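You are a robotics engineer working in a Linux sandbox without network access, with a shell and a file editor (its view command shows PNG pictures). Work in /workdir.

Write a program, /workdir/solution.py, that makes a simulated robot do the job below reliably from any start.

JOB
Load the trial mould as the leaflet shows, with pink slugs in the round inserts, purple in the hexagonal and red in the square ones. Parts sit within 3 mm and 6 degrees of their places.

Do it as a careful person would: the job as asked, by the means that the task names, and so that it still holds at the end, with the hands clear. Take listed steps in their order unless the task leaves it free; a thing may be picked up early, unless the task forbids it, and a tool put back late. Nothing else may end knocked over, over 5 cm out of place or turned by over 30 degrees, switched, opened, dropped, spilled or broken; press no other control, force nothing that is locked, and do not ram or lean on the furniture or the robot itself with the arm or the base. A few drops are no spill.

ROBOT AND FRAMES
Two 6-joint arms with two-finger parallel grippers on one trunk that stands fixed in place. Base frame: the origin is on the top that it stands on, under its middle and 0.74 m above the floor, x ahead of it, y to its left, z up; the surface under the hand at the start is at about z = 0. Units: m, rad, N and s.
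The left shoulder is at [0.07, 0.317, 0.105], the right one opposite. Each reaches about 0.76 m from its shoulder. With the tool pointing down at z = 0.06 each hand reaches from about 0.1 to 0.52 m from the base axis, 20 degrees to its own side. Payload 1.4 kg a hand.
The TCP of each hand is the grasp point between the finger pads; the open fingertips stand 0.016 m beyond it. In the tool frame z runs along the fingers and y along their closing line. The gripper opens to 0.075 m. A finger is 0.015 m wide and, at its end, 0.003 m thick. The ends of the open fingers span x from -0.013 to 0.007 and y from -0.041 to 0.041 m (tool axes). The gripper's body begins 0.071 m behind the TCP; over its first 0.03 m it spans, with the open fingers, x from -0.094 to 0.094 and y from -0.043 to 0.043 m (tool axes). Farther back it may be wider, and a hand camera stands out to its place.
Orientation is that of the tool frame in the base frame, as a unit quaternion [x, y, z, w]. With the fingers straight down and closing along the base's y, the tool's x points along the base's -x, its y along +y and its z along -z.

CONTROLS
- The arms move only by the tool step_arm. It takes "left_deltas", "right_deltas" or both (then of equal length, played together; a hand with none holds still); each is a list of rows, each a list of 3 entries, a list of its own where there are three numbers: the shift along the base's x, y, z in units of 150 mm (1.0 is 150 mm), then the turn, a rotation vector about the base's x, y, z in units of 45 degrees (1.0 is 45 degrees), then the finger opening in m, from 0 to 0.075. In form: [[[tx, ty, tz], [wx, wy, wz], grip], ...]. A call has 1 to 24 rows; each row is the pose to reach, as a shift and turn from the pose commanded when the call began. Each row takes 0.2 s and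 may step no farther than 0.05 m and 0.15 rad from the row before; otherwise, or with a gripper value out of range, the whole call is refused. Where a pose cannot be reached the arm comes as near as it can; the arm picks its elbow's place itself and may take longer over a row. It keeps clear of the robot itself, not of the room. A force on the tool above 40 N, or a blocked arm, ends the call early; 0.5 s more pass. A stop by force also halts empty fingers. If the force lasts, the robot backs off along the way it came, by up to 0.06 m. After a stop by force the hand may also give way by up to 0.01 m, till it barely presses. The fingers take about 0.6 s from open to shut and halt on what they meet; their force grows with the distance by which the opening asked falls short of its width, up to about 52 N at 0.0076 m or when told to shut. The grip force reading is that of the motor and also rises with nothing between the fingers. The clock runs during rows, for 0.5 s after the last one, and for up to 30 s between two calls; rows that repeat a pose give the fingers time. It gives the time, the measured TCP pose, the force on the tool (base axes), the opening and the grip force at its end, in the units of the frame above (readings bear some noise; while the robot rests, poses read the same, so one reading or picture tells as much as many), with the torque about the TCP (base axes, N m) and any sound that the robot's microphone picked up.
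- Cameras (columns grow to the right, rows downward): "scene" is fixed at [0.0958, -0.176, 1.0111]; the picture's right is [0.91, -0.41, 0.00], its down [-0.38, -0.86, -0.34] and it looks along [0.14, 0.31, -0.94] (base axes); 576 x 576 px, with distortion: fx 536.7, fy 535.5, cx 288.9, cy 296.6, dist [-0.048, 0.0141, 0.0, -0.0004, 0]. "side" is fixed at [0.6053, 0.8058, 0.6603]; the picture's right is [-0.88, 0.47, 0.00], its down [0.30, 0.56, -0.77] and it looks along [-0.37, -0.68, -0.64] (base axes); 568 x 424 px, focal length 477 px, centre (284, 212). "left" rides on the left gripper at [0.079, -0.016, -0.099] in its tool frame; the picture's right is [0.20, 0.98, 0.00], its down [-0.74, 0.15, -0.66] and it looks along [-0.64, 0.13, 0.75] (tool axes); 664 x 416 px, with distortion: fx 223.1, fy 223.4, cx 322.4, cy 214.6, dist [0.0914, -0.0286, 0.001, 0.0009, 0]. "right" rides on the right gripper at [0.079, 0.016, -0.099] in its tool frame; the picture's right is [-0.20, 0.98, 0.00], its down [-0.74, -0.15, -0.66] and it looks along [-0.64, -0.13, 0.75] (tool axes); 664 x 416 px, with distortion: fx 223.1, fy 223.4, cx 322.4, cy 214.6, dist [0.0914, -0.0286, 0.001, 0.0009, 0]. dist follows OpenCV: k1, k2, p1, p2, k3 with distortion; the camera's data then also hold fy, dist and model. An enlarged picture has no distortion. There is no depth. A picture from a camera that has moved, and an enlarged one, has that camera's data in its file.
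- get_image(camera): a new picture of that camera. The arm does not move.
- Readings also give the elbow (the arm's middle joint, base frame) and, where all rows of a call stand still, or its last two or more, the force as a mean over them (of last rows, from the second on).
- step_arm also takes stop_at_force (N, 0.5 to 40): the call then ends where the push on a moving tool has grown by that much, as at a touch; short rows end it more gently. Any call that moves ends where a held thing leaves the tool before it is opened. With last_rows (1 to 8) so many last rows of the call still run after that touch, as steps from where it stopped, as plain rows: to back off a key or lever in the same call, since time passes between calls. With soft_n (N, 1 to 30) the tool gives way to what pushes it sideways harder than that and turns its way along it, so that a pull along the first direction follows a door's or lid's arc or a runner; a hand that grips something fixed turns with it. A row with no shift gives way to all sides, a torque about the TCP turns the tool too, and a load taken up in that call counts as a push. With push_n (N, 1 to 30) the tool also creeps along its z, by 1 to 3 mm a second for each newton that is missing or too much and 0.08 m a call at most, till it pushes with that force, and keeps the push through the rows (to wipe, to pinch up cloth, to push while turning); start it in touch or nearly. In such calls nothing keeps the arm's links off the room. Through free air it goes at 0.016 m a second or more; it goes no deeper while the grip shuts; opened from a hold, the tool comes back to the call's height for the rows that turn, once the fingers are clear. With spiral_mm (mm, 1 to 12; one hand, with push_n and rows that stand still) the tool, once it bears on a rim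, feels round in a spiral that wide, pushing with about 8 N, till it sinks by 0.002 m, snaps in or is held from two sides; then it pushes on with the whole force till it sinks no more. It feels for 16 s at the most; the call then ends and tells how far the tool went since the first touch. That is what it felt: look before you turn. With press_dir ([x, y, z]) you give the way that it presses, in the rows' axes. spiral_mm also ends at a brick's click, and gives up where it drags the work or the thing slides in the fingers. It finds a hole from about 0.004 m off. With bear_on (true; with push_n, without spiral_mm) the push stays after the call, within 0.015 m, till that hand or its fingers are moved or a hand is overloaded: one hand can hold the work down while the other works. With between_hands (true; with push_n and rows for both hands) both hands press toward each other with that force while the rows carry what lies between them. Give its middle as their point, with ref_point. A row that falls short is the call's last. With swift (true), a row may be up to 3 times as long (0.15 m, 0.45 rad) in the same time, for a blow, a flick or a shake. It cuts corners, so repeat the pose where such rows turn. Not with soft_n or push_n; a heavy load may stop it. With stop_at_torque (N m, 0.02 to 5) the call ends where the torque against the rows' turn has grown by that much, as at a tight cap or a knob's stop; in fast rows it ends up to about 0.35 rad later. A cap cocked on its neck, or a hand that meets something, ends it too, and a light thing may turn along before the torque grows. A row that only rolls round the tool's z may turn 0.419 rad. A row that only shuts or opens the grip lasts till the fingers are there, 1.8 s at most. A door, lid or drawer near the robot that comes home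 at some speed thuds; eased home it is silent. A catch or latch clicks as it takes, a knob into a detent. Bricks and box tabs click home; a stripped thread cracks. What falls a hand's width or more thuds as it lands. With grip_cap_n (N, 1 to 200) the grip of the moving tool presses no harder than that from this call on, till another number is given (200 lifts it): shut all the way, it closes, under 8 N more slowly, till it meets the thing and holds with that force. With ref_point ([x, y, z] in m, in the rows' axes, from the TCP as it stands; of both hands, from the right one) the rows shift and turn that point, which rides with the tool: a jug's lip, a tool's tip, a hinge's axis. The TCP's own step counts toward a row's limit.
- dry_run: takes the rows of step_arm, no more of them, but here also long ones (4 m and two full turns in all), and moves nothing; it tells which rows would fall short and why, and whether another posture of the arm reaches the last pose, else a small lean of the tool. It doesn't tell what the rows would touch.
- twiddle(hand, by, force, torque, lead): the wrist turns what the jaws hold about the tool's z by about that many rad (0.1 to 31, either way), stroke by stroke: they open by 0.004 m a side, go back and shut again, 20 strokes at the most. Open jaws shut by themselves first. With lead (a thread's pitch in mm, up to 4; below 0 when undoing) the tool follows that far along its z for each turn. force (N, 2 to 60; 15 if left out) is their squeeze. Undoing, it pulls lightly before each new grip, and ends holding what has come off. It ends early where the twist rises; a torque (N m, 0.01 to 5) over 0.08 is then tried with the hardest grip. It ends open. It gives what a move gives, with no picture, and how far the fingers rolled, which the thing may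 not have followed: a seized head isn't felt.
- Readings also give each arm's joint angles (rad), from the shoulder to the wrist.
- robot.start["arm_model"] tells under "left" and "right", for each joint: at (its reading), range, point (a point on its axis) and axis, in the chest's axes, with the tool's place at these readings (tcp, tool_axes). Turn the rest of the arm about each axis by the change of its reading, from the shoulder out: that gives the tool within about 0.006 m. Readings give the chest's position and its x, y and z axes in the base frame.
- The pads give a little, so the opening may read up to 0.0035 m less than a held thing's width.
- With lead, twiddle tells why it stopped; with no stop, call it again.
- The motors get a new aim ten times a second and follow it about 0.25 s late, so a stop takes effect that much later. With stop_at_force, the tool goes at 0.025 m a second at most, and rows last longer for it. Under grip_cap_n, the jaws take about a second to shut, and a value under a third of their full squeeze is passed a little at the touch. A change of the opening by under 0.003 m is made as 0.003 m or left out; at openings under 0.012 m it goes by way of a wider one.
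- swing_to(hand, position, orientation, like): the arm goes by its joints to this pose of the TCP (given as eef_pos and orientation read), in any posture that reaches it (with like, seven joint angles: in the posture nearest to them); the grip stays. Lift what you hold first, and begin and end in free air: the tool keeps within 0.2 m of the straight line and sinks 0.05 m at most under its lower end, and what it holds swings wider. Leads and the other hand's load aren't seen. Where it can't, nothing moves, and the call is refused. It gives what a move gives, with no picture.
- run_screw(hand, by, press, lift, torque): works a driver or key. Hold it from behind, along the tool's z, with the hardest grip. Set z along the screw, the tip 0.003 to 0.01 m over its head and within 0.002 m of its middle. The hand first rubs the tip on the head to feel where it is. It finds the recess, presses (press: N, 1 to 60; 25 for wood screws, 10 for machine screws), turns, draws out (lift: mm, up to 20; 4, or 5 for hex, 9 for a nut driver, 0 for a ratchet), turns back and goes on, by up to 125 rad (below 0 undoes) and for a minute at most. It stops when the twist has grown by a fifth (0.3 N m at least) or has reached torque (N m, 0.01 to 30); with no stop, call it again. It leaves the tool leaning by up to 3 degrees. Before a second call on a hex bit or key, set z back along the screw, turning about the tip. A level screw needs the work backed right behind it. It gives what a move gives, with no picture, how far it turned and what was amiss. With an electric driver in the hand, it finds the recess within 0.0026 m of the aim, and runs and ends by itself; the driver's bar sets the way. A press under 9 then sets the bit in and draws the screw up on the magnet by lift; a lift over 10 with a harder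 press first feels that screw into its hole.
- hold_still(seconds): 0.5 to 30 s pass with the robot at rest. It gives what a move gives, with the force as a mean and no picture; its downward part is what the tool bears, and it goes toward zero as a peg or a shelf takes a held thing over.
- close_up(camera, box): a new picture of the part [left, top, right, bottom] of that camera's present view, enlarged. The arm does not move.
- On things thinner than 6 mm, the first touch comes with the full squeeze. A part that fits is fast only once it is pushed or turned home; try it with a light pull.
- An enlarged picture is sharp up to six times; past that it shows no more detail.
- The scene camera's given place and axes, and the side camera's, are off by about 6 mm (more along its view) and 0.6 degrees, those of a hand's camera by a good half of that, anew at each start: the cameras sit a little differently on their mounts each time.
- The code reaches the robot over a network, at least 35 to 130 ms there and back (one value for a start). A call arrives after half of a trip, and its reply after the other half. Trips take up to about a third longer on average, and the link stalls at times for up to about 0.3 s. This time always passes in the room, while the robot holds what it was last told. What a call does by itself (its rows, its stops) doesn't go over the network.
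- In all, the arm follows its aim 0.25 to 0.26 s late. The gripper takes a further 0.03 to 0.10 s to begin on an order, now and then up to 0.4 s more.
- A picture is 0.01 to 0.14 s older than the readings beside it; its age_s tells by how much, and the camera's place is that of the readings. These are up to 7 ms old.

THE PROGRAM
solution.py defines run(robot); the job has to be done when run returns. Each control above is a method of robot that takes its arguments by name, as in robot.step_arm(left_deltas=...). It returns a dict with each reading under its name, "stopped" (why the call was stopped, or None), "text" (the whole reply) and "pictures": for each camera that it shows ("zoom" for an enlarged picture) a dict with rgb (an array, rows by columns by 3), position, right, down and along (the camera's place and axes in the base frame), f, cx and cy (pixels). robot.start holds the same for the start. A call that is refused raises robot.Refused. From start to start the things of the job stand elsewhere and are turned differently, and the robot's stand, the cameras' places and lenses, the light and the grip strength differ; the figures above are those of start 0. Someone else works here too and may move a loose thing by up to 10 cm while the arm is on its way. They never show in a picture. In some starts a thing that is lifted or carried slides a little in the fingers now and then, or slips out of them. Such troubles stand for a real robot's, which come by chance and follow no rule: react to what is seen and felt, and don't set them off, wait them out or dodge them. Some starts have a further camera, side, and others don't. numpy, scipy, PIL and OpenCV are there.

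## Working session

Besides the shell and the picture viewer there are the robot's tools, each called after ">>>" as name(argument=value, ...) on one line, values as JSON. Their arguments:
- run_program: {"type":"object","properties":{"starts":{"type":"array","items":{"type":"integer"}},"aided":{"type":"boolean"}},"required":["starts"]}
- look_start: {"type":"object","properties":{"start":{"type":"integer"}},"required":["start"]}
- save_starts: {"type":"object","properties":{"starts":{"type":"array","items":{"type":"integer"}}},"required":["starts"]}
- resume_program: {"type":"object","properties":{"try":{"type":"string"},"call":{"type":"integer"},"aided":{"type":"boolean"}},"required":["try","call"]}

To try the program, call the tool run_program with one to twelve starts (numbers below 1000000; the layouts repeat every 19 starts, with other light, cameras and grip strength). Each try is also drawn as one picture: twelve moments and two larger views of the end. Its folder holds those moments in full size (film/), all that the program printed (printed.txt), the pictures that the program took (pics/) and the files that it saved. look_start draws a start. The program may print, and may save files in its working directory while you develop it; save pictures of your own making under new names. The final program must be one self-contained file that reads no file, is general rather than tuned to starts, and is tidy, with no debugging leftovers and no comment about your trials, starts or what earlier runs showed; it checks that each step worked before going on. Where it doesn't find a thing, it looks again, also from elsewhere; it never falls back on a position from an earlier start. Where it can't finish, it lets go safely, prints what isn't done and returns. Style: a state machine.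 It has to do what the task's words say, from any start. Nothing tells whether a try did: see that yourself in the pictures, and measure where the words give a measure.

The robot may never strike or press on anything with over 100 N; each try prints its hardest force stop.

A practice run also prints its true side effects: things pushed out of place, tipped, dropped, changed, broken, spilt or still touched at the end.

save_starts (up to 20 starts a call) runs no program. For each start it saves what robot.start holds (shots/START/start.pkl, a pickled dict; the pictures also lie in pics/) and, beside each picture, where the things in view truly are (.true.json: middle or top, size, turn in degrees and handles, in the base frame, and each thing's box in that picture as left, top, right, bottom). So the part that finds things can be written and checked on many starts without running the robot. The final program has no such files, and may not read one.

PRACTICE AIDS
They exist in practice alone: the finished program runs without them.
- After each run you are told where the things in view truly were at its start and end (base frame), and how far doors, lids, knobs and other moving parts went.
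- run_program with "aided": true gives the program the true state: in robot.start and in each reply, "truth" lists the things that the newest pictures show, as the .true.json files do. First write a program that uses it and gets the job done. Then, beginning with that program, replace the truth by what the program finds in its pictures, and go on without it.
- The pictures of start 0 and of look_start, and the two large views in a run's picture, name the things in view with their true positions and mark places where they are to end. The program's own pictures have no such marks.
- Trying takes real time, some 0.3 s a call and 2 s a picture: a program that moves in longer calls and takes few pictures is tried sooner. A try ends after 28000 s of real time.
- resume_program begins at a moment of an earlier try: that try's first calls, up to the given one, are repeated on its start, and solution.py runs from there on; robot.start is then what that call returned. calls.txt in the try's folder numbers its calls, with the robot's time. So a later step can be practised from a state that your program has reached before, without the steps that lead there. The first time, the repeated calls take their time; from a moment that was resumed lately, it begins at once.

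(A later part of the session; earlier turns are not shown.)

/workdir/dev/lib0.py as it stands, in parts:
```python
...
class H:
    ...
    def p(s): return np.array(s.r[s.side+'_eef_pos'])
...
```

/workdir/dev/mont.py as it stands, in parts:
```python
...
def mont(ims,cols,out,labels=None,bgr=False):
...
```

>>> run_program(starts=[0,7,14], aided=true)

```text
start 0: the program ran to its end; ended at 38 s after 52 calls; force stops 0; side effects: none; picture: runs/005_start0/film.png
truly, at the start (base frame, m): mould base middle [0.304, 0.218, 0.014], turned -87.0 degrees; round insert middle [0.139, 0.253, 0.014], turned -104.0 degrees; silicone slug middle [0.205, -0.109, 0.015], turned -121.0 degrees; hexagonal insert middle [0.283, 0.517, 0.014], turned -56.0 degrees; round insert middle [0.22, 0.415, 0.014], turned -70.0 degrees; silicone slug middle [0.276, -0.089, 0.015], turned -121.0 degrees; silicone slug middle [0.261, -0.016, 0.015], turned -121.0 degrees; square insert middle [0.324, 0.446, 0.014], turned -72.0 degrees; silicone slug middle [0.248, -0.135, 0.015], turned -121.0 degrees; square insert middle [0.176, 0.347, 0.014], turned -82.0 degrees; silicone slug middle [0.233, -0.062, 0.015], turned -121.0 degrees; guide pin middle [0.462, 0.448, 0.041], turned -92.0 degrees; hexagonal insert middle [0.198, 0.229, 0.014], turned -120.0 degrees; guide pin middle [0.46, 0.4, 0.041], turned -92.0 degrees; guide pin middle [0.458, 0.352, 0.041], turned -92.0 degrees; guide pin middle [0.456, 0.304, 0.041], turned -92.0 degrees
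truly, at the end (base frame, m): mould base middle [0.304, 0.218, 0.014], turned -87.0 degrees; round insert middle [0.139, 0.253, 0.014], turned -104.0 degrees; silicone slug middle [0.205, -0.109, 0.015], turned -121.0 degrees; hexagonal insert middle [0.283, 0.517, 0.014], turned -56.0 degrees; round insert middle [0.22, 0.415, 0.014], turned -70.0 degrees; silicone slug middle [0.276, -0.089, 0.015], turned -121.0 degrees; silicone slug middle [0.261, -0.016, 0.015], turned -121.0 degrees; square insert middle [0.324, 0.446, 0.014], turned -72.0 degrees; silicone slug middle [0.248, -0.135, 0.015], turned -121.0 degrees; square insert middle [0.176, 0.347, 0.014], turned -82.0 degrees; silicone slug middle [0.233, -0.062, 0.015], turned -121.0 degrees; guide pin middle [0.462, 0.448, 0.041], turned -92.0 degrees; hexagonal insert middle [0.198, 0.229, 0.014], turned -120.0 degrees; guide pin middle [0.46, 0.4, 0.041], turned -92.0 degrees; guide pin middle [0.458, 0.352, 0.041], turned -92.0 degrees; guide pin middle [0.456, 0.304, 0.041], turned -92.0 degrees
2.7 [0.1456, 0.5188, 0.1817] F [0.5, 2.6, 2.4] T [0.04, 0.03, -0.02] w 0.075 0.0 [-1.033, -0.054, 0.0, 1.653, 1.529, 1.581, -0.997]
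goto err [-40.8 359.2 -21.2] 3.8 [0.1498, 0.4822, 0.1788] F [1.2, 1.3, 1.5] T [0.03, 0.01, 0.0] w 0.075 0.1 [-0.925, -0.178, 0.0, 1.772, 1.531, 1.578, -0.983]
goto err [ 1.1 -0.5  1.2] 6.2 [0.2696, 0.2294, 0.1212] F [1.7, -1.3, 0.8] T [0.05, 0.03, 0.02] w 0.075 0.1 [0.321, -0.021, 0.0, 1.862, 1.306, 1.566, 0.0]
goto err [ 3.3 -0.6  0.5] 8.0 [0.2718, 0.2293, 0.1205] F [3.0, -1.2, 0.8] T [0.04, 0.0, 0.0] w 0.075 0.0 [0.216, -0.052, 0.0, 1.892, 1.3, 1.576, 0.586]
goto err [-0.7  0.6  0.6] 9.9 [0.2678, 0.2305, 0.1206] F [3.3, -0.9, 1.7] T [-0.05, -0.03, -0.05] w 0.075 0.0 [0.138, -0.161, 0.0, 1.99, 1.307, 1.574, 1.206]
goto err [ 0.7 -1.4  0.5] 11.2 [0.2692, 0.2285, 0.1205] F [1.4, -0.7, -0.1] T [-0.04, 0.02, -0.05] w 0.075 0.0 [0.396, -0.22, 0.0, 2.018, 1.3, 1.913, 1.466]
goto err [-1.3  2.7  0.1] 13.1 [0.2672, 0.2326, 0.1201] F [2.3, -1.6, 1.4] T [0.02, 0.02, 0.03] w 0.075 0.0 [0.37, -0.325, 0.0, 2.105, 1.103, 1.813, 0.717]
goto err [ 0.8 -0.6 -0.7] 15.2 [0.2693, 0.2293, 0.1193] F [-1.3, 0.6, -0.8] T [0.01, -0.02, 0.06] w 0.075 0.0 [0.33, -0.03, 0.0, 1.876, 1.292, 1.578, 0.009]
goto err [-0.2 -1.4  0. ] 17.1 [0.2683, 0.2285, 0.12] F [-0.2, -0.1, -0.9] T [-0.04, -0.03, 0.04] w 0.075 0.1 [0.438, -0.059, 0.0, 1.902, 1.302, 1.569, -0.581]
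goto err [ 0.1 -0.2 -1. ] 19.0 [0.2686, 0.2297, 0.119] F [3.1, -0.8, 1.4] T [0.02, -0.03, 0.04] w 0.075 0.0 [0.511, -0.152, 0.0, 1.99, 1.306, 1.567, -1.211]
goto err [-0.   0.9  2.1] 20.4 [0.2685, 0.2308, 0.1221] F [2.5, -0.8, 1.5] T [0.05, -0.06, 0.05] w 0.075 0.0 [0.258, -0.222, 0.0, 2.014, 1.309, 1.232, -1.456]
goto err [ 0.6 -1.6 -0.1] 23.5 [0.326, 0.2092, 0.1399] F [-1.6, 1.7, -1.4] T [-0.03, -0.02, -0.07] w 0.075 0.1 [0.325, -0.047, 0.0, 1.801, 1.117, 1.56, -0.009]
goto err [ 1.2 -0.1 -1.2] 24.9 [0.3007, 0.2849, 0.0988] F [0.1, 0.6, 1.3] T [-0.03, 0.0, -0.01] w 0.075 0.1 [0.063, 0.052, 0.0, 1.876, 1.208, 1.574, 0.01]
goto err [-1.1  0.8  1. ] 26.6 [0.2589, 0.1681, 0.101] F [-3.0, 1.7, -0.8] T [-0.03, -0.03, -0.05] w 0.075 0.2 [0.585, 0.049, 0.0, 1.873, 1.225, 1.566, -0.014]
goto err [-37.2 -21.5 -74.3] 27.9 [0.2882, 0.1893, 0.1757] F [-2.8, 0.6, -2.7] T [-0.02, -0.05, -0.02] w 0.075 0.2 [0.452, 0.117, 0.0, 1.499, 1.529, 1.571, -0.002]
goto err [ 17.3 -34.6 -22.5] 28.8 [0.2858, 0.1953, 0.1775] F [2.8, -1.9, 1.5] T [0.0, -0.03, -0.01] w 0.075 0.0 [0.435, 0.098, 0.0, 1.515, 1.531, 1.571, 0.002]

start 7: the program ran to its end; ended at 38 s after 52 calls; force stops 0; side effects: none; picture: runs/005_start7/film.png
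truly, at the start (base frame, m): mould base middle [0.281, -0.307, 0.014], turned -83.0 degrees; round insert middle [0.163, -0.257, 0.014], turned -80.0 degrees; silicone slug middle [0.191, -0.585, 0.015], turned -107.0 degrees; hexagonal insert middle [0.13, -0.049, 0.014], turned -47.0 degrees; round insert middle [0.453, 0.01, 0.014], turned -104.0 degrees; silicone slug middle [0.254, -0.548, 0.015], turned -107.0 degrees; silicone slug middle [0.222, -0.482, 0.015], turned -107.0 degrees; square insert middle [0.365, -0.069, 0.014], turned -50.0 degrees; silicone slug middle [0.239, -0.599, 0.015], turned -107.0 degrees; square insert middle [0.195, -0.075, 0.014], turned -117.0 degrees; silicone slug middle [0.206, -0.533, 0.015], turned -107.0 degrees; guide pin middle [0.467, -0.096, 0.041], turned -93.0 degrees; hexagonal insert middle [0.269, -0.12, 0.014], turned -119.0 degrees; guide pin middle [0.464, -0.144, 0.041], turned -93.0 degrees; guide pin middle [0.462, -0.192, 0.041], turned -93.0 degrees; guide pin middle [0.459, -0.24, 0.041], turned -93.0 degrees
truly, at the end (base frame, m): mould base middle [0.281, -0.307, 0.014], turned -83.0 degrees; round insert middle [0.163, -0.257, 0.014], turned -80.0 degrees; silicone slug middle [0.191, -0.585, 0.015], turned -107.0 degrees; hexagonal insert middle [0.13, -0.049, 0.014], turned -47.0 degrees; round insert middle [0.453, 0.01, 0.014], turned -104.0 degrees; silicone slug middle [0.254, -0.548, 0.015], turned -107.0 degrees; silicone slug middle [0.222, -0.482, 0.015], turned -107.0 degrees; square insert middle [0.365, -0.069, 0.014], turned -50.0 degrees; silicone slug middle [0.239, -0.599, 0.015], turned -107.0 degrees; square insert middle [0.195, -0.075, 0.014], turned -117.0 degrees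; silicone slug middle [0.206, -0.533, 0.015], turned -107.0 degrees; guide pin middle [0.467, -0.096, 0.041], turned -93.0 degrees; hexagonal insert middle [0.269, -0.12, 0.014], turned -119.0 degrees; guide pin middle [0.464, -0.144, 0.041], turned -93.0 degrees; guide pin middle [0.462, -0.192, 0.041], turned -93.0 degrees; guide pin middle [0.459, -0.24, 0.041], turned -93.0 degrees
6, 0.1802] F [3.6, 0.1, 1.6] T [0.03, -0.01, -0.02] w 0.0751 0.0 [0.126, 0.103, 0.0, 1.496, 1.531, 1.567, -0.017]
goto err [ 59.2 130.7 -18. ] 4.3 [0.2953, -0.3011, 0.182] F [3.1, 0.0, 2.0] T [-0.03, 0.0, -0.03] w 0.0751 0.0 [-0.005, 0.033, 0.0, 1.562, 1.529, 1.569, 0.0]
goto err [-1.9  0.7  0.4] 5.4 [0.278, -0.3063, 0.1204] F [2.4, 0.8, 1.0] T [-0.01, 0.05, -0.03] w 0.0751 0.0 [-0.028, -0.037, 0.0, 1.88, 1.3, 1.571, 0.0]
goto err [1.9 1.1 1.2] 7.3 [0.2818, -0.3059, 0.1212] F [3.6, 0.3, 1.0] T [-0.01, 0.01, -0.03] w 0.0751 0.1 [0.082, -0.056, 0.0, 1.895, 1.302, 1.571, -0.579]
goto err [ 1.5 -1.3 -0.5] 9.2 [0.2814, -0.3083, 0.1195] F [2.0, -0.4, 0.6] T [0.0, -0.01, 0.01] w 0.0751 0.0 [0.15, -0.155, 0.0, 1.99, 1.302, 1.571, -1.21]
goto err [-0.4 -0.3  0.9] 10.5 [0.2795, -0.3073, 0.1209] F [2.4, -0.7, 1.7] T [-0.03, 0.02, -0.05] w 0.0751 0.2 [-0.096, -0.222, 0.0, 2.018, 1.306, 1.234, -1.463]
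goto err [-2.   1.5 -0.3] 12.6 [0.2779, -0.3055, 0.1197] F [2.2, -0.9, 1.6] T [0.04, 0.04, 0.05] w 0.0751 0.0 [-0.084, -0.325, 0.0, 2.108, 1.101, 1.321, -0.723]
goto err [ 1.4  1.2 -0.7] 14.8 [0.2813, -0.3058, 0.1193] F [-2.7, -0.7, -2.3] T [0.05, -0.04, -0.02] w 0.0751 0.2 [-0.026, -0.026, 0.0, 1.873, 1.293, 1.573, 0.005]
goto err [-0.2 -1.1  0.9] 16.7 [0.2797, -0.3081, 0.1209] F [2.4, 0.0, 1.0] T [-0.03, -0.01, 0.03] w 0.0751 0.0 [-0.147, -0.065, 0.0, 1.904, 1.3, 1.573, 0.581]
goto err [-0.3 -0.8  0.2] 18.6 [0.2796, -0.3078, 0.1202] F [1.9, 0.0, 0.3] T [-0.01, -0.03, 0.03] w 0.0751 0.0 [-0.222, -0.155, 0.0, 1.986, 1.309, 1.573, 1.206]
goto err [1.3 1.  0.3] 19.9 [0.2812, -0.306, 0.1203] F [1.7, -0.5, 1.7] T [0.02, -0.01, 0.04] w 0.0751 0.1 [0.031, -0.216, 0.0, 2.016, 1.3, 1.902, 1.456]
goto err [-2.4 -0.8 -0.9] 23.0 [0.3375, -0.3097, 0.1391] F [0.5, 0.4, 0.9] T [-0.04, 0.03, -0.05] w 0.0751 0.1 [-0.03, -0.058, 0.0, 1.815, 1.117, 1.583, 0.003]
goto err [ 1.  -0.   0.7] 24.7 [0.2947, -0.2453, 0.1007] F [0.6, 0.1, 1.4] T [-0.03, 0.0, -0.03] w 0.0751 0.1 [0.225, 0.049, 0.0, 1.871, 1.215, 1.564, -0.007]
goto err [-0.9  1.2  1.3] 26.6 [0.2888, -0.3682, 0.1013] F [-3.7, 1.1, -1.1] T [0.01, -0.03, 0.01] w 0.0751 0.0 [-0.29, 0.051, 0.0, 1.869, 1.229, 1.571, 0.005]
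goto err [-24.2 -26.9 -74. ] 27.9 [0.3157, -0.3358, 0.176] F [0.1, -0.5, -0.6] T [0.01, -0.01, 0.0] w 0.0751 0.0 [-0.143, 0.127, 0.0, 1.485, 1.522, 1.569, 0.01]
goto err [ 31.1 -24.3 -22.2] 28.9 [0.311, -0.3313, 0.1778] F [3.0, -0.6, 2.4] T [0.0, -0.02, 0.0] w 0.0751 0.0 [-0.127, 0.106, 0.0, 1.501, 1.525, 1.569, 0.01]

start 14: the program ran to its end; ended at 36 s after 52 calls; force stops 0; side effects: none; picture: runs/005_start14/film.png
truly, at the start (base frame, m): mould base middle [0.223, -0.366, 0.014], turned -88.0 degrees; round insert middle [0.211, -0.229, 0.014], turned -114.0 degrees; silicone slug middle [0.231, -0.656, 0.015], turned -67.0 degrees; hexagonal insert middle [0.324, -0.177, 0.014], turned -91.0 degrees; round insert middle [0.339, -0.041, 0.014], turned -79.0 degrees; silicone slug middle [0.256, -0.586, 0.015], turned -67.0 degrees; silicone slug middle [0.189, -0.556, 0.015], turned -67.0 degrees; square insert middle [0.149, -0.164, 0.014], turned -100.0 degrees; silicone slug middle [0.277, -0.636, 0.015], turned -67.0 degrees; square insert middle [0.233, -0.115, 0.014], turned -74.0 degrees; silicone slug middle [0.21, -0.606, 0.015], turned -67.0 degrees; guide pin middle [0.406, -0.019, 0.041], turned -84.0 degrees; hexagonal insert middle [0.217, -0.168, 0.014], turned -96.0 degrees; guide pin middle [0.411, -0.067, 0.041], turned -84.0 degrees; guide pin middle [0.415, -0.114, 0.041], turned -84.0 degrees; guide pin middle [0.42, -0.162, 0.041], turned -84.0 degrees
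truly, at the end (base frame, m): mould base middle [0.223, -0.366, 0.014], turned -88.0 degrees; round insert middle [0.211, -0.229, 0.014], turned -114.0 degrees; silicone slug middle [0.231, -0.656, 0.015], turned -67.0 degrees; hexagonal insert middle [0.324, -0.177, 0.014], turned -91.0 degrees; round insert middle [0.339, -0.041, 0.014], turned -79.0 degrees; silicone slug middle [0.256, -0.586, 0.015], turned -67.0 degrees; silicone slug middle [0.189, -0.556, 0.015], turned -67.0 degrees; square insert middle [0.149, -0.164, 0.014], turned -100.0 degrees; silicone slug middle [0.277, -0.636, 0.015], turned -67.0 degrees; square insert middle [0.233, -0.115, 0.014], turned -74.0 degrees; silicone slug middle [0.21, -0.606, 0.015], turned -67.0 degrees; guide pin middle [0.406, -0.019, 0.041], turned -84.0 degrees; hexagonal insert middle [0.217, -0.168, 0.014], turned -96.0 degrees; guide pin middle [0.411, -0.067, 0.041], turned -84.0 degrees; guide pin middle [0.415, -0.114, 0.041], turned -84.0 degrees; guide pin middle [0.42, -0.162, 0.041], turned -84.0 degrees
1791] F [3.1, -0.9, 1.5] T [0.01, 0.0, 0.01] w 0.075 0.0 [-0.044, 0.143, 0.0, 1.454, 1.531, 1.566, 0.009]
goto err [119.8 147.3 -18.1] 3.9 [0.2995, -0.3373, 0.1819] F [4.4, -0.5, 2.5] T [-0.05, 0.05, 0.02] w 0.075 0.0 [-0.162, 0.061, 0.0, 1.532, 1.532, 1.567, 0.033]
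goto err [-4.   2.8 -0.2] 5.2 [0.2599, -0.3798, 0.1198] F [0.3, 0.0, 1.1] T [0.04, 0.01, 0.02] w 0.075 0.0 [-0.382, -0.047, 0.0, 1.892, 1.299, 1.571, 0.01]
goto err [ 3.5 -1.8 -0.9] 7.1 [0.2674, -0.3844, 0.1191] F [3.6, -1.0, 1.5] T [-0.04, 0.0, -0.04] w 0.075 0.1 [-0.279, -0.047, 0.0, 1.895, 1.295, 1.569, -0.583]
goto err [ 0.5 -0.3  0.9] 8.9 [0.2644, -0.3829, 0.1209] F [-2.7, 0.7, -2.2] T [0.04, -0.03, -0.07] w 0.075 0.1 [-0.199, -0.155, 0.0, 1.984, 1.307, 1.569, -1.21]
goto err [ 0.8 -0.6  0.1] 10.2 [0.2647, -0.3832, 0.1201] F [1.8, -2.0, 0.4] T [-0.02, 0.02, -0.06] w 0.075 0.1 [-0.457, -0.218, 0.0, 2.019, 1.3, 1.223, -1.47]
goto err [-0.9  1.4  1. ] 12.1 [0.263, -0.3812, 0.121] F [1.2, -2.1, 1.9] T [0.02, 0.03, 0.04] w 0.075 0.0 [-0.431, -0.319, 0.0, 2.098, 1.108, 1.332, -0.721]
goto err [ 0.6 -0.5 -1.3] 14.1 [0.2645, -0.3831, 0.1187] F [-3.9, 0.8, -1.8] T [0.06, -0.06, 0.05] w 0.075 0.1 [-0.384, -0.035, 0.0, 1.883, 1.285, 1.574, 0.0]
goto err [ 0.9 -0.5  0.9] 16.0 [0.2648, -0.3831, 0.1209] F [2.9, -0.5, 1.0] T [-0.02, 0.01, 0.05] w 0.075 0.0 [-0.496, -0.061, 0.0, 1.902, 1.299, 1.567, 0.581]
goto err [-1.1 -0.2 -0.3] 18.0 [0.2628, -0.3828, 0.1197] F [2.3, 0.7, 1.8] T [0.02, 0.02, 0.04] w 0.075 0.0 [-0.578, -0.152, 0.0, 1.988, 1.311, 1.569, 1.204]
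goto err [-1.1  0.7 -0.1] 19.3 [0.2628, -0.3819, 0.1199] F [3.0, -0.5, 1.2] T [0.07, 0.06, 0.04] w 0.075 0.0 [-0.319, -0.227, 0.0, 2.026, 1.3, 1.911, 1.456]
goto err [ 0.9 -1.4  0.8] 22.3 [0.3204, -0.4065, 0.1408] F [-2.5, 0.6, -1.9] T [-0.04, -0.05, -0.07] w 0.075 0.0 [-0.386, -0.047, 0.0, 1.798, 1.121, 1.578, 0.014]
goto err [ 2.   1.9 -1. ] 23.8 [0.3002, -0.3275, 0.099] F [-0.4, 0.4, 1.0] T [-0.04, 0.02, -0.04] w 0.075 0.0 [-0.117, 0.052, 0.0, 1.874, 1.21, 1.567, 0.002]
goto err [-3.4  0.3 -0.6] 25.5 [0.2482, -0.4443, 0.0994] F [-1.5, 1.8, -1.1] T [0.03, 0.0, 0.01] w 0.075 0.1 [-0.651, 0.047, 0.0, 1.88, 1.22, 1.573, -0.012]
goto err [-33.3 -19.2 -73.6] 26.7 [0.2862, -0.4243, 0.1764] F [-2.3, 1.2, -2.2] T [0.01, -0.05, 0.02] w 0.075 0.1 [-0.504, 0.129, 0.0, 1.482, 1.527, 1.571, 0.003]
goto err [ 19.2 -35.1 -22.1] 27.6 [0.2831, -0.4177, 0.1779] F [2.4, -1.8, 0.7] T [-0.06, -0.01, -0.03] w 0.075 0.0 [-0.487, 0.105, 0.0, 1.503, 1.527, 1.571, 0.003]
```

```bash
cd /workdir; cat > dev/v0.py <<'EOF'
import numpy as np, cv2
from scipy.spatial.transform import Rotation as Rot
def pose(p=(0,0,0),R=np.eye(3)):
    T=np.eye(4); T[:3,:3]=R; T[:3,3]=p; return T
def inv(T): return pose(-T[:3,:3].T@T[:3,3],T[:3,:3].T)
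def app(T,P): return P@T[:3,:3].T+T[:3,3]
def rv(w): return Rot.from_rotvec(w).as_matrix()
class View:
    def __init__(s,p):
        s.rgb=p['rgb']; s.T=pose(p['position'],Rot.from_matrix(np.array([p['right'],p['down'],p['along']]).T).as_matrix())
        s.f=np.array([p['f'],p.get('fy',p['f'])]); s.c=np.array([p['cx'],p['cy']])-0.5; s.d=np.array(p.get('dist',np.zeros(5)))
        s.g=cv2.GaussianBlur(np.sqrt(s.rgb.astype(np.float32)/255),(0,0),0.7); s.h,s.w=s.rgb.shape[:2]
    def proj(s,X):
        z=np.maximum(X[...,2],1e-4); x=X[...,0]/z; y=X[...,1]/z; r=np.minimum(x*x+y*y,3.0); k1,k2,p1,p2,k3=s.d
        a=1+r*(k1+r*(k2+r*k3))
        return np.stack([x*a+2*p1*x*y+p2*(r+2*x*x),y*a+p1*(r+2*y*y)+2*p2*x*y],-1)*s.f+s.c
    def sample(s,U): return cv2.remap(s.g,U[...,0].astype(np.float32),U[...,1].astype(np.float32),cv2.INTER_CUBIC,borderMode=cv2.BORDER_REPLICATE)
def poly(V,z,step=0.003):
    P=[];Tn=[]
    for a,b in zip(V,np.roll(V,-1,0)):
        L=np.linalg.norm(b-a); n=max(1,int(L/step)); t=(np.arange(n)+.5)/n
        P.append(a+t[:,None]*(b-a)); Tn.append(np.tile((b-a)/L,(n,1)))
    P=np.vstack(P);Tn=np.vstack(Tn)
    return np.c_[P,np.full(len(P),z),Tn,np.zeros(len(P))]
def ngon(n,af,c=(0,0)):
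    a=(np.arange(n)+.5)*2*np.pi/n; return np.c_[np.cos(a),np.sin(a)]*af/2/np.cos(np.pi/n)+c
def circ(d,c,z,n=32):
    a=np.arange(n)*2*np.pi/n; return np.c_[c[0]+d/2*np.cos(a),c[1]+d/2*np.sin(a),np.full(n,z),-np.sin(a),np.cos(a),np.zeros(n)]
def rect(w,h): return np.array([[w,h],[-w,h],[-w,-h],[w,-h]])/2
M=np.vstack([poly(rect(.2,.128),.028)]+[circ(.0126,(x,y),.028,20) for x in(-.086,.086) for y in(-.05,.05)]+[e for y in(-.028,.028) for e in(circ(.0346,(-.05,y),.028),poly(ngon(6,.0326,(0,y)),.028),poly(ngon(4,.0306,(.05,y)),.028))])
def fit(v,E,Tco,ranges=(12,8,5,3,2,1.5,1.5)):
    for rg in ranges:
        X=app(Tco,E[:,:3]); U=v.proj(X); t=v.proj(X+E[:,3:]@Tco[:3,:3].T*1e-4)-U
        n=t[:,::-1]*[1,-1]/np.maximum(np.linalg.norm(t,axis=1),1e-9)[:,None]
        ok=(X[:,2]>.02)&(U>3).all(1)&(U<[v.w-4,v.h-4]).all(1)
        if ok.sum()<20: return Tco,0,None
        X,U,n=X[ok],U[ok],n[ok]
        s=np.arange(-rg-1,rg+1.01,0.5); I=v.sample(U[:,None]+s[:,None]*n[:,None])
        g=np.linalg.norm(I[:,2:]-I[:,:-2],axis=-1); s=s[1:-1]
        pk=(g[:,1:-1]>=g[:,:-2])&(g[:,1:-1]>g[:,2:])
        sc=np.minimum(g[:,1:-1],0.06)*pk*np.exp(-0.5*(s[1:-1]/(rg*0.7))**2); k=sc.argmax(1)+1; i=np.arange(len(k))
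        a,b,c=g[i,k-1],g[i,k],g[i,k+1]; r=s[k]+0.25*(a-c)/np.minimum(a-2*b+c,-1e-9); w0=np.clip(b/0.04,0,1)**2*(sc.max(1)>0)
        c0=X.mean(0); Jx=np.stack([((v.proj(X+e*1e-5)-U)*n).sum(1)/1e-5 for e in np.eye(3)],1)
        J=np.c_[Jx,np.cross(X-c0,Jx)]; d=np.zeros(6)
        for it in range(5):
            w=w0/(1+((r-J@d)/(0.15*rg+0.1))**2)
            d=np.linalg.solve(J.T@(J*w[:,None])+np.diag([1e4]*3+[30]*3),J.T@(w*r))
        D=pose(c0+d[:3]-rv(d[3:])@c0,rv(d[3:])); Tco=D@Tco
    return Tco,float((w0*(abs(r)<0.7)).sum()),(U,n,r,w0)
EOF
cat > dev/t1.py <<'EOF'
import sys,pickle; sys.path.insert(0,'dev')
from v0 import *; from mont import mont
np.set_printoptions(precision=1,suppress=True,linewidth=150)
rng=np.random.default_rng(0); ims=[]; out={}
for st in (0,7,14):
    L=pickle.load(open(f'runs/005_start{st}/log.pkl','rb')); prev=np.eye(4); out[st]=[]
    t=[t for t in pickle.load(open(f'runs/005_start{st}/log.pkl','rb'))[3]['truth'] if t['name']=='mould base'][0]
    Tm=pose([*t['centre'][:2],0],rv([0,0,np.radians(t['yaw'])]))
    for l in L[2:19]:
        v=View(l['pic']); best=(None,-1); r=l['reading']; sd=l['cam']
        for k in range(25):
            Dc=prev@pose(rng.normal(0,.004,3)*(k>0),rv(rng.normal(0,.03,3)*(k>0)))
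            res=fit(v,M,inv(v.T@Dc)@Tm,(12,8,5,3,2,1.5,1.5) )
            if res[1]>best[1]: best=res
        Twc=Tm@inv(best[0]); prev=inv(v.T)@Twc
        Tt=pose(r[sd+'_eef_pos'],Rot.from_quat(r[sd+'_orientation']).as_matrix()); Ttrue=Twc@inv(v.T)@Tt
        w=np.degrees(Rot.from_matrix(Ttrue[:3,:3]@Tt[:3,:3].T).as_rotvec())
        print(st,l['tag'],'%4.0f/%d'%(best[1],len(best[2][0])),'dTCP',1000*(Ttrue-Tt)[:3,3],'rot w',w,'rot tool',Tt[:3,:3].T@w,np.array(r[sd+'_joint angles']))
        out[st].append((r[sd+'_joint angles'],Tt,Ttrue,v.T,Twc,best[1]))
        im=v.rgb.copy()
        for u,rr,w in zip(best[2][0],best[2][2],best[2][3]): cv2.circle(im,tuple(np.round(u).astype(int)),0,(255,0,0) if abs(rr)<.7 and w>.3 else (0,0,255),1)
        ims.append(im)
pickle.dump(out,open('dev/kin.pkl','wb'))
mont(ims[1::6],3,'pics/a.png')
EOF
time python3 dev/t1.py
```

```text
0 m  206/454 dTCP [ 19.5  12.1 -29. ] rot w [-1.1  0.3 -3.1] rot tool [1.2 0.1 3.1] [-0.9 -0.2  0.   1.8  1.5  1.6 -1. ]
0 m  158/512 dTCP [  8.1 -16.4 -14.7] rot w [6.7 0.1 1.2] rot tool [-6.3  2.2 -1.2] [ 0.3 -0.   0.   1.9  1.3  1.6  0. ]
0 m  263/509 dTCP [ 2.3 -4.3  1.1] rot w [-0.9 -3.2 -1.1] rot tool [ 2.  -2.7  1.1] [ 0.2 -0.1  0.   1.9  1.3  1.6  0.6]
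0 m  301/452 dTCP [-0.6 -4.5  2.2] rot w [-0.2 -4.5 -0.9] rot tool [ 4.  -2.   0.8] [ 0.1 -0.2  0.   2.   1.3  1.6  1.2]
0 m  266/400 dTCP [-1.7 -9.7  3.6] rot w [-1.5 -3.7 -0.7] rot tool [ 4.  -0.4 -0.7] [ 0.4 -0.2  0.   2.   1.3  1.9  1.5]
0 m  359/464 dTCP [-3.2 -8.5  4.7] rot w [-0.9 -4.1 -0.6] rot tool [ 2.4 -3.5 -0.3] [ 0.4 -0.3  0.   2.1  1.1  1.8  0.7]
0 m  348/512 dTCP [-1.2 -5.3  0.1] rot w [-0.7 -4.5 -0.3] rot tool [-0.8 -4.5  0.3] [ 0.3 -0.   0.   1.9  1.3  1.6  0. ]
0 m  362/501 dTCP [-1.3 -6.7  0.8] rot w [-1.3 -4.2 -0.4] rot tool [-3.  -3.3  0.4] [ 0.4 -0.1  0.   1.9  1.3  1.6 -0.6]
0 m  289/440 dTCP [-1.5 -7.5  1.8] rot w [-1.9 -4.5 -0.3] rot tool [-4.8 -1.1  0.3] [ 0.5 -0.2  0.   2.   1.3  1.6 -1.2]
0 m  285/390 dTCP [ 0.4 -3.6  2.5] rot w [-0.6 -5.2 -0.6] rot tool [-4.7  0.1  2.3] [ 0.3 -0.2  0.   2.   1.3  1.2 -1.5]
0 m  256/325 dTCP [-2.4 -5.5  4.3] rot w [-0.5 -4.5 -0.2] rot tool [-0.9 -4.4  0.5] [ 0.3 -0.   0.   1.8  1.1  1.6 -0. ]
0 m  379/512 dTCP [-1.3 -2.   0.1] rot w [ 0.2 -4.7 -0.6] rot tool [-0.4 -4.6  0.6] [0.1 0.1 0.  1.9 1.2 1.6 0. ]
0 m  365/509 dTCP [-3.4 -9.5 -0.5] rot w [-1.7 -4.2 -0.6] rot tool [-0.9 -4.4  0.6] [ 0.6  0.   0.   1.9  1.2  1.6 -0. ]
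0 m  359/497 dTCP [-2.1 -8.1  0.2] rot w [-1.4 -4.3 -0.6] rot tool [-0.7 -4.5  0.6] [ 0.5  0.1  0.   1.5  1.5  1.6 -0. ]
0 m  363/504 dTCP [-2.5 -8.4 -0.2] rot w [-1.2 -4.3 -0.7] rot tool [-0.7 -4.5  0.7] [0.4 0.1 0.  1.5 1.5 1.6 0. ]
0 z  417/508 dTCP [-2.6 -8.7 -0.3] rot w [-1.2 -4.4 -0.7] rot tool [-0.8 -4.5  0.7] [0.4 0.1 0.  1.5 1.5 1.6 0. ]
0 z  392/512 dTCP [-2.6 -8.5 -0.4] rot w [-1.2 -4.4 -0.7] rot tool [-0.7 -4.5  0.7] [0.4 0.1 0.  1.5 1.5 1.6 0. ]
7 m  320/457 dTCP [-1.7  1.4  2.1] rot w [ 0.3 -1.8  0.9] rot tool [-0.3 -1.8 -0.9] [-0.   0.   0.   1.6  1.5  1.6  0. ]
7 m  336/502 dTCP [-2.4  1.1  1.6] rot w [ 0.3 -1.9  1. ] rot tool [-0.4 -1.9 -1. ] [-0.  -0.   0.   1.9  1.3  1.6  0. ]
7 m  336/489 dTCP [-1.   0.1  1.7] rot w [ 0.3 -1.8  0.5] rot tool [ 0.8 -1.6 -0.5] [ 0.1 -0.1  0.   1.9  1.3  1.6 -0.6]
7 m  300/454 dTCP [1.2 0.4 3. ] rot w [ 0.5 -1.4  0.6] rot tool [ 1.3 -0.8 -0.6] [ 0.1 -0.2  0.   2.   1.3  1.6 -1.2]
7 m  273/403 dTCP [ 2.1 -1.6  2.9] rot w [-0.2 -1.9  0.8] rot tool [ 1.5 -0.1 -1.4] [-0.1 -0.2  0.   2.   1.3  1.2 -1.5]
7 m  316/437 dTCP [-1.5 -2.1  2.9] rot w [-0.1 -2.   0.8] rot tool [ 0.9 -1.5 -1.2] [-0.1 -0.3  0.   2.1  1.1  1.3 -0.7]
7 m  332/497 dTCP [-2.5  1.1  1.3] rot w [ 0.6 -2.2  1.1] rot tool [-0.6 -2.2 -1.1] [-0.  -0.   0.   1.9  1.3  1.6  0. ]
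7 m  309/457 dTCP [-2.6  1.9  2.1] rot w [ 0.3 -2.   1.1] rot tool [-1.5 -1.3 -1.1] [-0.1 -0.1  0.   1.9  1.3  1.6  0.6]
7 m  294/441 dTCP [-2.5  3.   2.9] rot w [ 0.3 -2.3  1.1] rot tool [-2.4 -0.  -1.1] [-0.2 -0.2  0.   2.   1.3  1.6  1.2]
7 m  260/395 dTCP [-2.7  5.   2. ] rot w [ 1.  -2.   0.8] rot tool [-2.3  0.7 -0. ] [ 0.  -0.2  0.   2.   1.3  1.9  1.5]
7 m  196/260 dTCP [-3.8  0.7  3.2] rot w [ 0.  -1.9  0.8] rot tool [-0.3 -1.9 -0.8] [-0.  -0.1  0.   1.8  1.1  1.6  0. ]
7 m  372/489 dTCP [-2.9  1.8  1.8] rot w [ 0.6 -2.   1. ] rot tool [-0.1 -2.  -1. ] [ 0.2  0.   0.   1.9  1.2  1.6 -0. ]
7 m  299/412 dTCP [-2.4 -0.3  1.7] rot w [ 0.1 -2.1  0.9] rot tool [-0.7 -2.  -0.9] [-0.3  0.1  0.   1.9  1.2  1.6  0. ]
7 m  286/391 dTCP [-1.6  0.   1.8] rot w [ 0.1 -1.5  0.8] rot tool [-0.3 -1.5 -0.8] [-0.1  0.1  0.   1.5  1.5  1.6  0. ]
7 m  304/410 dTCP [-1.2  0.1  1.8] rot w [ 0.  -1.4  0.7] rot tool [-0.2 -1.4 -0.7] [-0.1  0.1  0.   1.5  1.5  1.6  0. ]
7 z  332/413 dTCP [-2.3 -0.5  1.7] rot w [ 0.2 -1.8  0.7] rot tool [-0.5 -1.8 -0.7] [-0.1  0.1  0.   1.5  1.5  1.6  0. ]
7 z  320/427 dTCP [-1.9  0.5  1.6] rot w [-0.1 -1.6  0.6] rot tool [-0.1 -1.6 -0.6] [-0.1  0.1  0.   1.5  1.5  1.6  0. ]
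14 m  251/368 dTCP [3.8 0.9 2.5] rot w [ 0.5  1.4 -7. ] rot tool [-0.1  1.5  7. ] [-0.2  0.1  0.   1.5  1.5  1.6  0. ]
14 m  271/405 dTCP [5.8 1.3 2.2] rot w [ 0.6  1.4 -7.1] rot tool [-0.   1.5  7.1] [-0.4 -0.   0.   1.9  1.3  1.6  0. ]
14 m  258/361 dTCP [1.7 4.2 2.2] rot w [-0.1  1.4 -7.4] rot tool [-0.3  1.4  7.4] [-0.3 -0.   0.   1.9  1.3  1.6 -0.6]
14 m  300/437 dTCP [-2.3  3.7  2. ] rot w [-0.5  1.2 -7.4] rot tool [-0.8  1.1  7.3] [-0.2 -0.2  0.   2.   1.3  1.6 -1.2]
14 m  248/375 dTCP [-2.6  3.5  2.6] rot w [ 1.3  3.8 -6.8] rot tool [-1.3  0.9  7.7] [-0.5 -0.2  0.   2.   1.3  1.2 -1.5]
14 m  209/299 dTCP [0.5 3.9 1.8] rot w [ 2.8  2.4 -6.9] rot tool [-0.9  1.3  7.6] [-0.4 -0.3  0.   2.1  1.1  1.3 -0.7]
14 m  267/394 dTCP [5.8 1.5 2.1] rot w [ 0.7  1.1 -7.1] rot tool [-0.2  1.3  7. ] [-0.4 -0.   0.   1.9  1.3  1.6  0. ]
14 m  264/381 dTCP [ 6.4 -1.8  2.2] rot w [ 1.1  0.7 -6.8] rot tool [0.1 1.2 6.8] [-0.5 -0.1  0.   1.9  1.3  1.6  0.6]
14 m  312/461 dTCP [ 5.  -4.7  1.8] rot w [ 0.9  0.5 -6.7] rot tool [0.7 0.8 6.7] [-0.6 -0.2  0.   2.   1.3  1.6  1.2]
14 m  289/421 dTCP [ 3.8 -5.2  2.7] rot w [ 0.5 -1.9 -6.5] rot tool [0.5 0.8 6.8] [-0.3 -0.2  0.   2.   1.3  1.9  1.5]
14 m   89/123 dTCP [3.7 5.3 6. ] rot w [ 2.8  0.6 -6.6] rot tool [-0.5  1.7  7. ] [-0.4 -0.   0.   1.8  1.1  1.6  0. ]
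14 m  245/365 dTCP [3.8 1.9 2.6] rot w [ 0.1  1.6 -7. ] rot tool [0.1 1.6 7. ] [-0.1  0.1  0.   1.9  1.2  1.6  0. ]
14 m  184/275 dTCP [7.8 1.6 2.2] rot w [ 1.   1.  -7.1] rot tool [-0.3  1.5  7.1] [-0.7  0.   0.   1.9  1.2  1.6 -0. ]
14 m  189/255 dTCP [5.4 2.3 2.4] rot w [ 0.6  0.6 -7.1] rot tool [-0.2  0.8  7.1] [-0.5  0.1  0.   1.5  1.5  1.6  0. ]
14 m  198/279 dTCP [5.2 0.5 2.3] rot w [ 1.   0.8 -7.1] rot tool [-0.5  1.1  7.1] [-0.5  0.1  0.   1.5  1.5  1.6  0. ]
14 z  214/282 dTCP [6.2 1.3 1.9] rot w [ 0.6  1.1 -7.2] rot tool [-0.   1.3  7.2] [-0.5  0.1  0.   1.5  1.5  1.6  0. ]
14 z  230/301 dTCP [4.7 1.2 2.5] rot w [ 0.8  0.6 -7.1] rot tool [-0.4  0.9  7.1] [-0.5  0.1  0.   1.5  1.5  1.6  0. ]
real	0m13.006s
user	0m12.858s
sys	0m0.201s
```

View /workdir/pics/a.png

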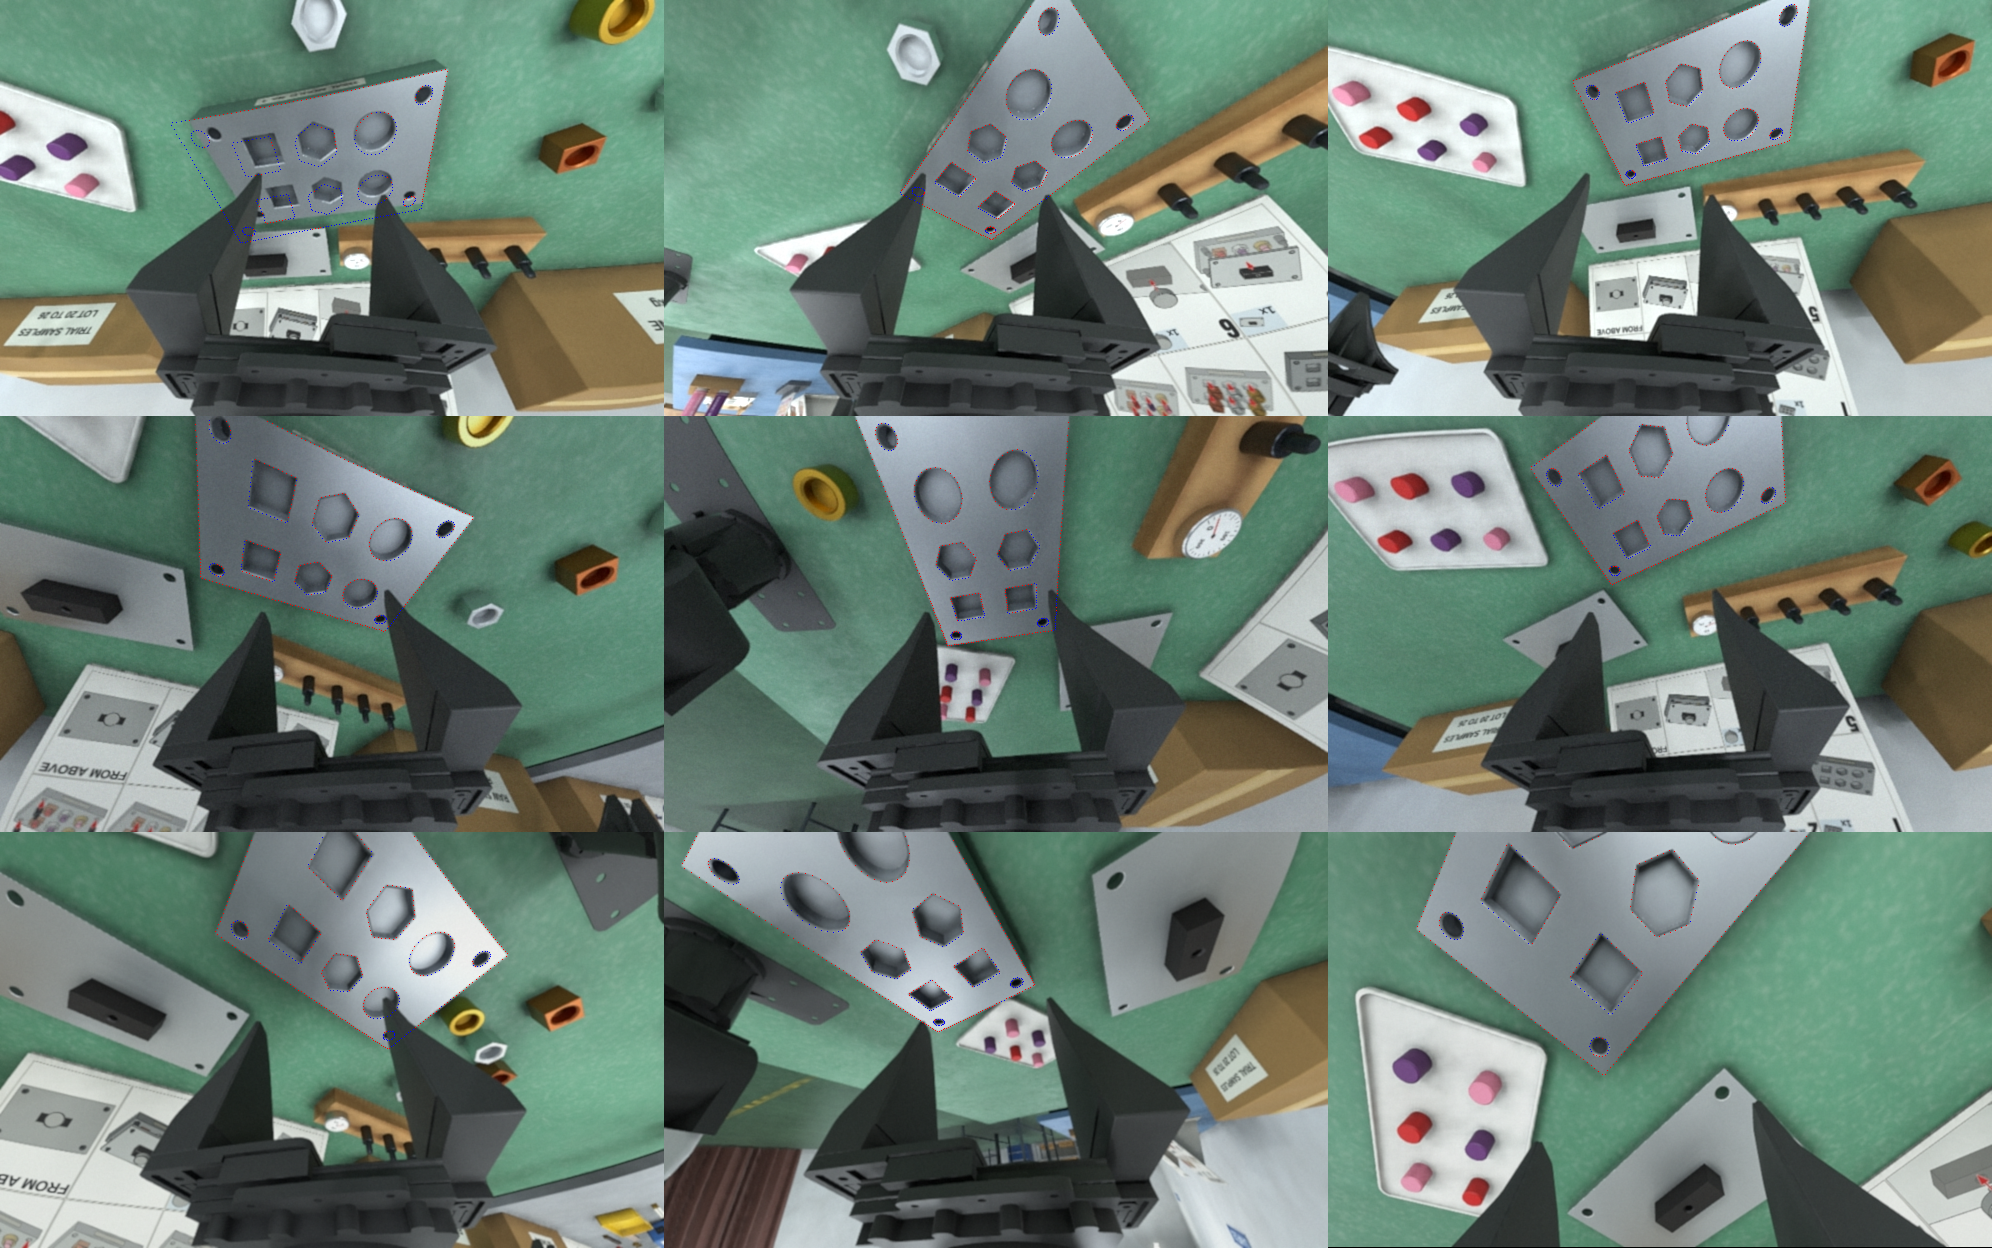

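```bash
cd /workdir; cat > dev/t2.py <<'EOF'
import sys,pickle; sys.path.insert(0,'dev')
from v0 import *
from scipy.optimize import least_squares
np.set_printoptions(precision=2,suppress=True,linewidth=150)
out=pickle.load(open('dev/kin.pkl','rb'))
for st,D in out.items():
    S=pickle.load(open(f'shots/{st}/start.pkl','rb')); am=S['arm_model']['left' if st==0 else 'right']
    def fk(q):
        T=pose([0,0,0.105])
        for i in range(7):
            R=rv(np.array(am['axis'][i])*(q[i]-am['at'][i])); p=np.array(am['point'][i]); T=T@pose(p-R@p,R)
        return T@pose(am['tcp'],Rot.from_matrix(np.array(am['tool_axes']).T).as_matrix())
    D=[d for d in (D[2:] if st==0 else D) if d[5]>180]
    print('fk check',np.array([1000*(fk(d[0])-d[1])[:3,3] for d in D]).std(0), 'mount', [1000*(inv(d[1])@d[3])[:3,3] for d in D[:2]])
    for mode in (0,1):
        def res(x):
            r=[]
            for q,Tt,Ttrue,Tc,Twc,_ in D:
                dq=np.insert(x[:6],2,0)
                T=pose([x[12],x[13],x[15]*mode],rv([0,0,x[14]]))@fk(q+dq)@inv(fk(q))@Tt@pose(x[16:19]*mode)@inv(Tt)@Tc@pose(x[6:9],rv(x[9:12]))
                E=Twc@inv(T); 
                r+=[*(1000*(app(E,Tt[:3,3]-[0,0,.08])-Tt[:3,3]+[0,0,.08])/0.5),*np.degrees(Rot.from_matrix(E[:3,:3]).as_rotvec())/0.2]
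            return np.r_[r,x[:6]/0.07,x[6:9]/0.003,x[9:12]/0.006,x[12:14]/0.0005,x[14]/0.006,x[15]/0.002,x[16:]/0.005]
        o=least_squares(res,np.zeros(19),x_scale=0.01); x=o.x
        r=res(x)[:6*len(D)].reshape(-1,6)*([.5]*3+[.2]*3)
        print(st,'dq',np.degrees(x[:6]),'cam',1000*x[6:9],np.degrees(x[9:12]),'dz',1000*x[15],'tool',1000*x[16:],'res',r.std(0))
    print(r)
EOF
python3 dev/t2.py
```

```text
fk check [0.24 0.19 0.25] mount [array([  79.88,  -15.74, -100.17]), array([  79.69,  -15.77, -100.06])]
0 dq [ 3.3  -0.61  0.97 -4.91  0.21  0.09] cam [-0.96  2.27 -4.03] [0.08 0.4  0.37] dz 0.0 tool [0. 0. 0.] res [0.61 0.57 0.44 0.2  0.31 0.21]
0 dq [ 3.29 -0.62  0.94 -4.87  0.21  0.07] cam [-0.21  0.65 -1.07] [0.08 0.41 0.36] dz -0.623113367028681 tool [ 0.49 -0.94 -3.73] res [0.59 0.58 0.44 0.2  0.31 0.21]
[[ 1.52  0.02  0.71 -0.48  0.93 -0.45]
 [-0.18 -0.17  0.41  0.21 -0.47 -0.17]
 [-0.64 -0.04  0.71  0.04  0.06 -0.19]
 [-0.48 -0.16  0.46  0.29 -0.19 -0.12]
 [ 0.19  0.89  0.18  0.08 -0.13  0.38]
 [-0.21  0.29  0.41  0.05  0.3   0.27]
 [-0.15  0.25 -0.13  0.08  0.05  0.33]
 [ 0.17 -0.83 -0.17  0.24 -0.26 -0.05]
 [ 0.26  1.26 -0.22  0.32 -0.16  0.25]
 [-1.09  0.25 -0.11 -0.25 -0.26  0.06]
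 [ 0.64 -0.2  -0.56  0.11 -0.15  0.07]
 [ 0.11 -0.12 -0.11 -0.09 -0.07  0.04]
 [-0.36 -0.68 -0.51 -0.04 -0.09 -0.02]
 [-0.44 -0.83 -0.52  0.02 -0.14  0.01]
 [-0.47 -0.74 -0.62 -0.01 -0.12 -0.03]]
fk check [0.26 0.2  0.13] mount [array([ 79.66,  15.25, -98.72]), array([ 79.57,  15.68, -99.14])]
7 dq [ 1.48 -0.55  0.69 -2.2  -0.36 -0.42] cam [-1.75  1.78 -4.15] [ 0.29 -0.03  0.03] dz 0.0 tool [0. 0. 0.] res [0.31 0.43 0.34 0.15 0.23 0.17]
7 dq [ 1.47 -0.56  0.7  -2.2  -0.36 -0.38] cam [-0.42  0.54 -1.19] [ 0.29 -0.01  0.  ] dz -0.23392244580762273 tool [ 1.24 -1.2  -3.3 ] res [0.3  0.44 0.34 0.15 0.23 0.17]
[[ 0.38  0.64  0.11 -0.12  0.    0.03]
 [ 0.04  0.61 -0.09 -0.05 -0.16  0.16]
 [-0.19 -0.11 -0.01 -0.08 -0.02 -0.27]
 [-0.46 -0.15  0.69  0.12  0.43 -0.25]
 [ 0.42  0.21  0.75 -0.11  0.18 -0.01]
 [-0.09 -0.33  0.29 -0.02 -0.05 -0.1 ]
 [ 0.26  0.89 -0.37  0.19 -0.41  0.26]
 [ 0.2   0.3   0.08 -0.03 -0.05  0.25]
 [-0.2   0.34  0.27  0.1  -0.24  0.25]
 [-0.5  -0.22 -0.04  0.32 -0.09 -0.05]
 [-0.57 -0.51  0.06 -0.24 -0.11 -0.09]
 [ 0.27  0.12 -0.1  -0.2  -0.34  0.17]
 [ 0.12  0.4  -0.15  0.17 -0.25  0.04]
 [-0.04 -0.36 -0.3  -0.07  0.28 -0.06]
 [ 0.23 -0.39 -0.34 -0.14  0.37 -0.16]
 [-0.31 -0.71 -0.4   0.04 -0.02 -0.12]
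 [-0.11 -0.13 -0.46 -0.27  0.17 -0.18]]
fk check [0.16 0.21 0.13] mount [array([ 78.77,  15.06, -99.  ]), array([ 78.91,  15.22, -99.05])]
14 dq [-0.9   0.06  0.19  0.56  0.13  6.78] cam [ 0.38  5.45 -0.04] [0.6  0.11 0.14] dz 0.0 tool [0. 0. 0.] res [0.73 0.47 0.2  0.21 0.25 0.19]
14 dq [-0.92  0.02  0.13  0.66  0.13  6.77] cam [ 0.06  1.62 -0.23] [0.61 0.11 0.14] dz -1.1127617070958522 tool [-3.15 -0.29 -3.06] res [0.7  0.48 0.2  0.21 0.25 0.19]
[[-1.09 -1.01  0.2  -0.03  0.12  0.1 ]
 [ 0.21 -0.5   0.   -0.02  0.19  0.01]
 [-0.31 -0.28 -0.01 -0.32 -0.04 -0.28]
 [ 0.05 -0.32 -0.03 -0.24 -0.16 -0.22]
 [-0.52  0.45 -0.08  0.16  0.45 -0.17]
 [-0.54  0.33 -0.48  0.35  0.16 -0.23]
 [ 0.59 -0.31 -0.13  0.02 -0.03  0.07]
 [ 0.38  0.15  0.08  0.17 -0.09  0.37]
 [ 0.37  0.75  0.08  0.22  0.14  0.42]
 [-0.36 -0.1   0.09  0.35 -0.08  0.08]
 [-0.99 -0.45  0.33 -0.23  0.29  0.14]
 [ 1.91  0.36 -0.01  0.13  0.02  0.02]
 [ 0.43  0.59  0.08 -0.24 -0.45  0.03]
 [ 0.06 -0.7   0.02  0.15 -0.36  0.01]
 [ 0.61 -0.36 -0.38 -0.17 -0.01 -0.06]
 [-0.2  -0.31  0.2  -0.07 -0.51 -0.01]]
```

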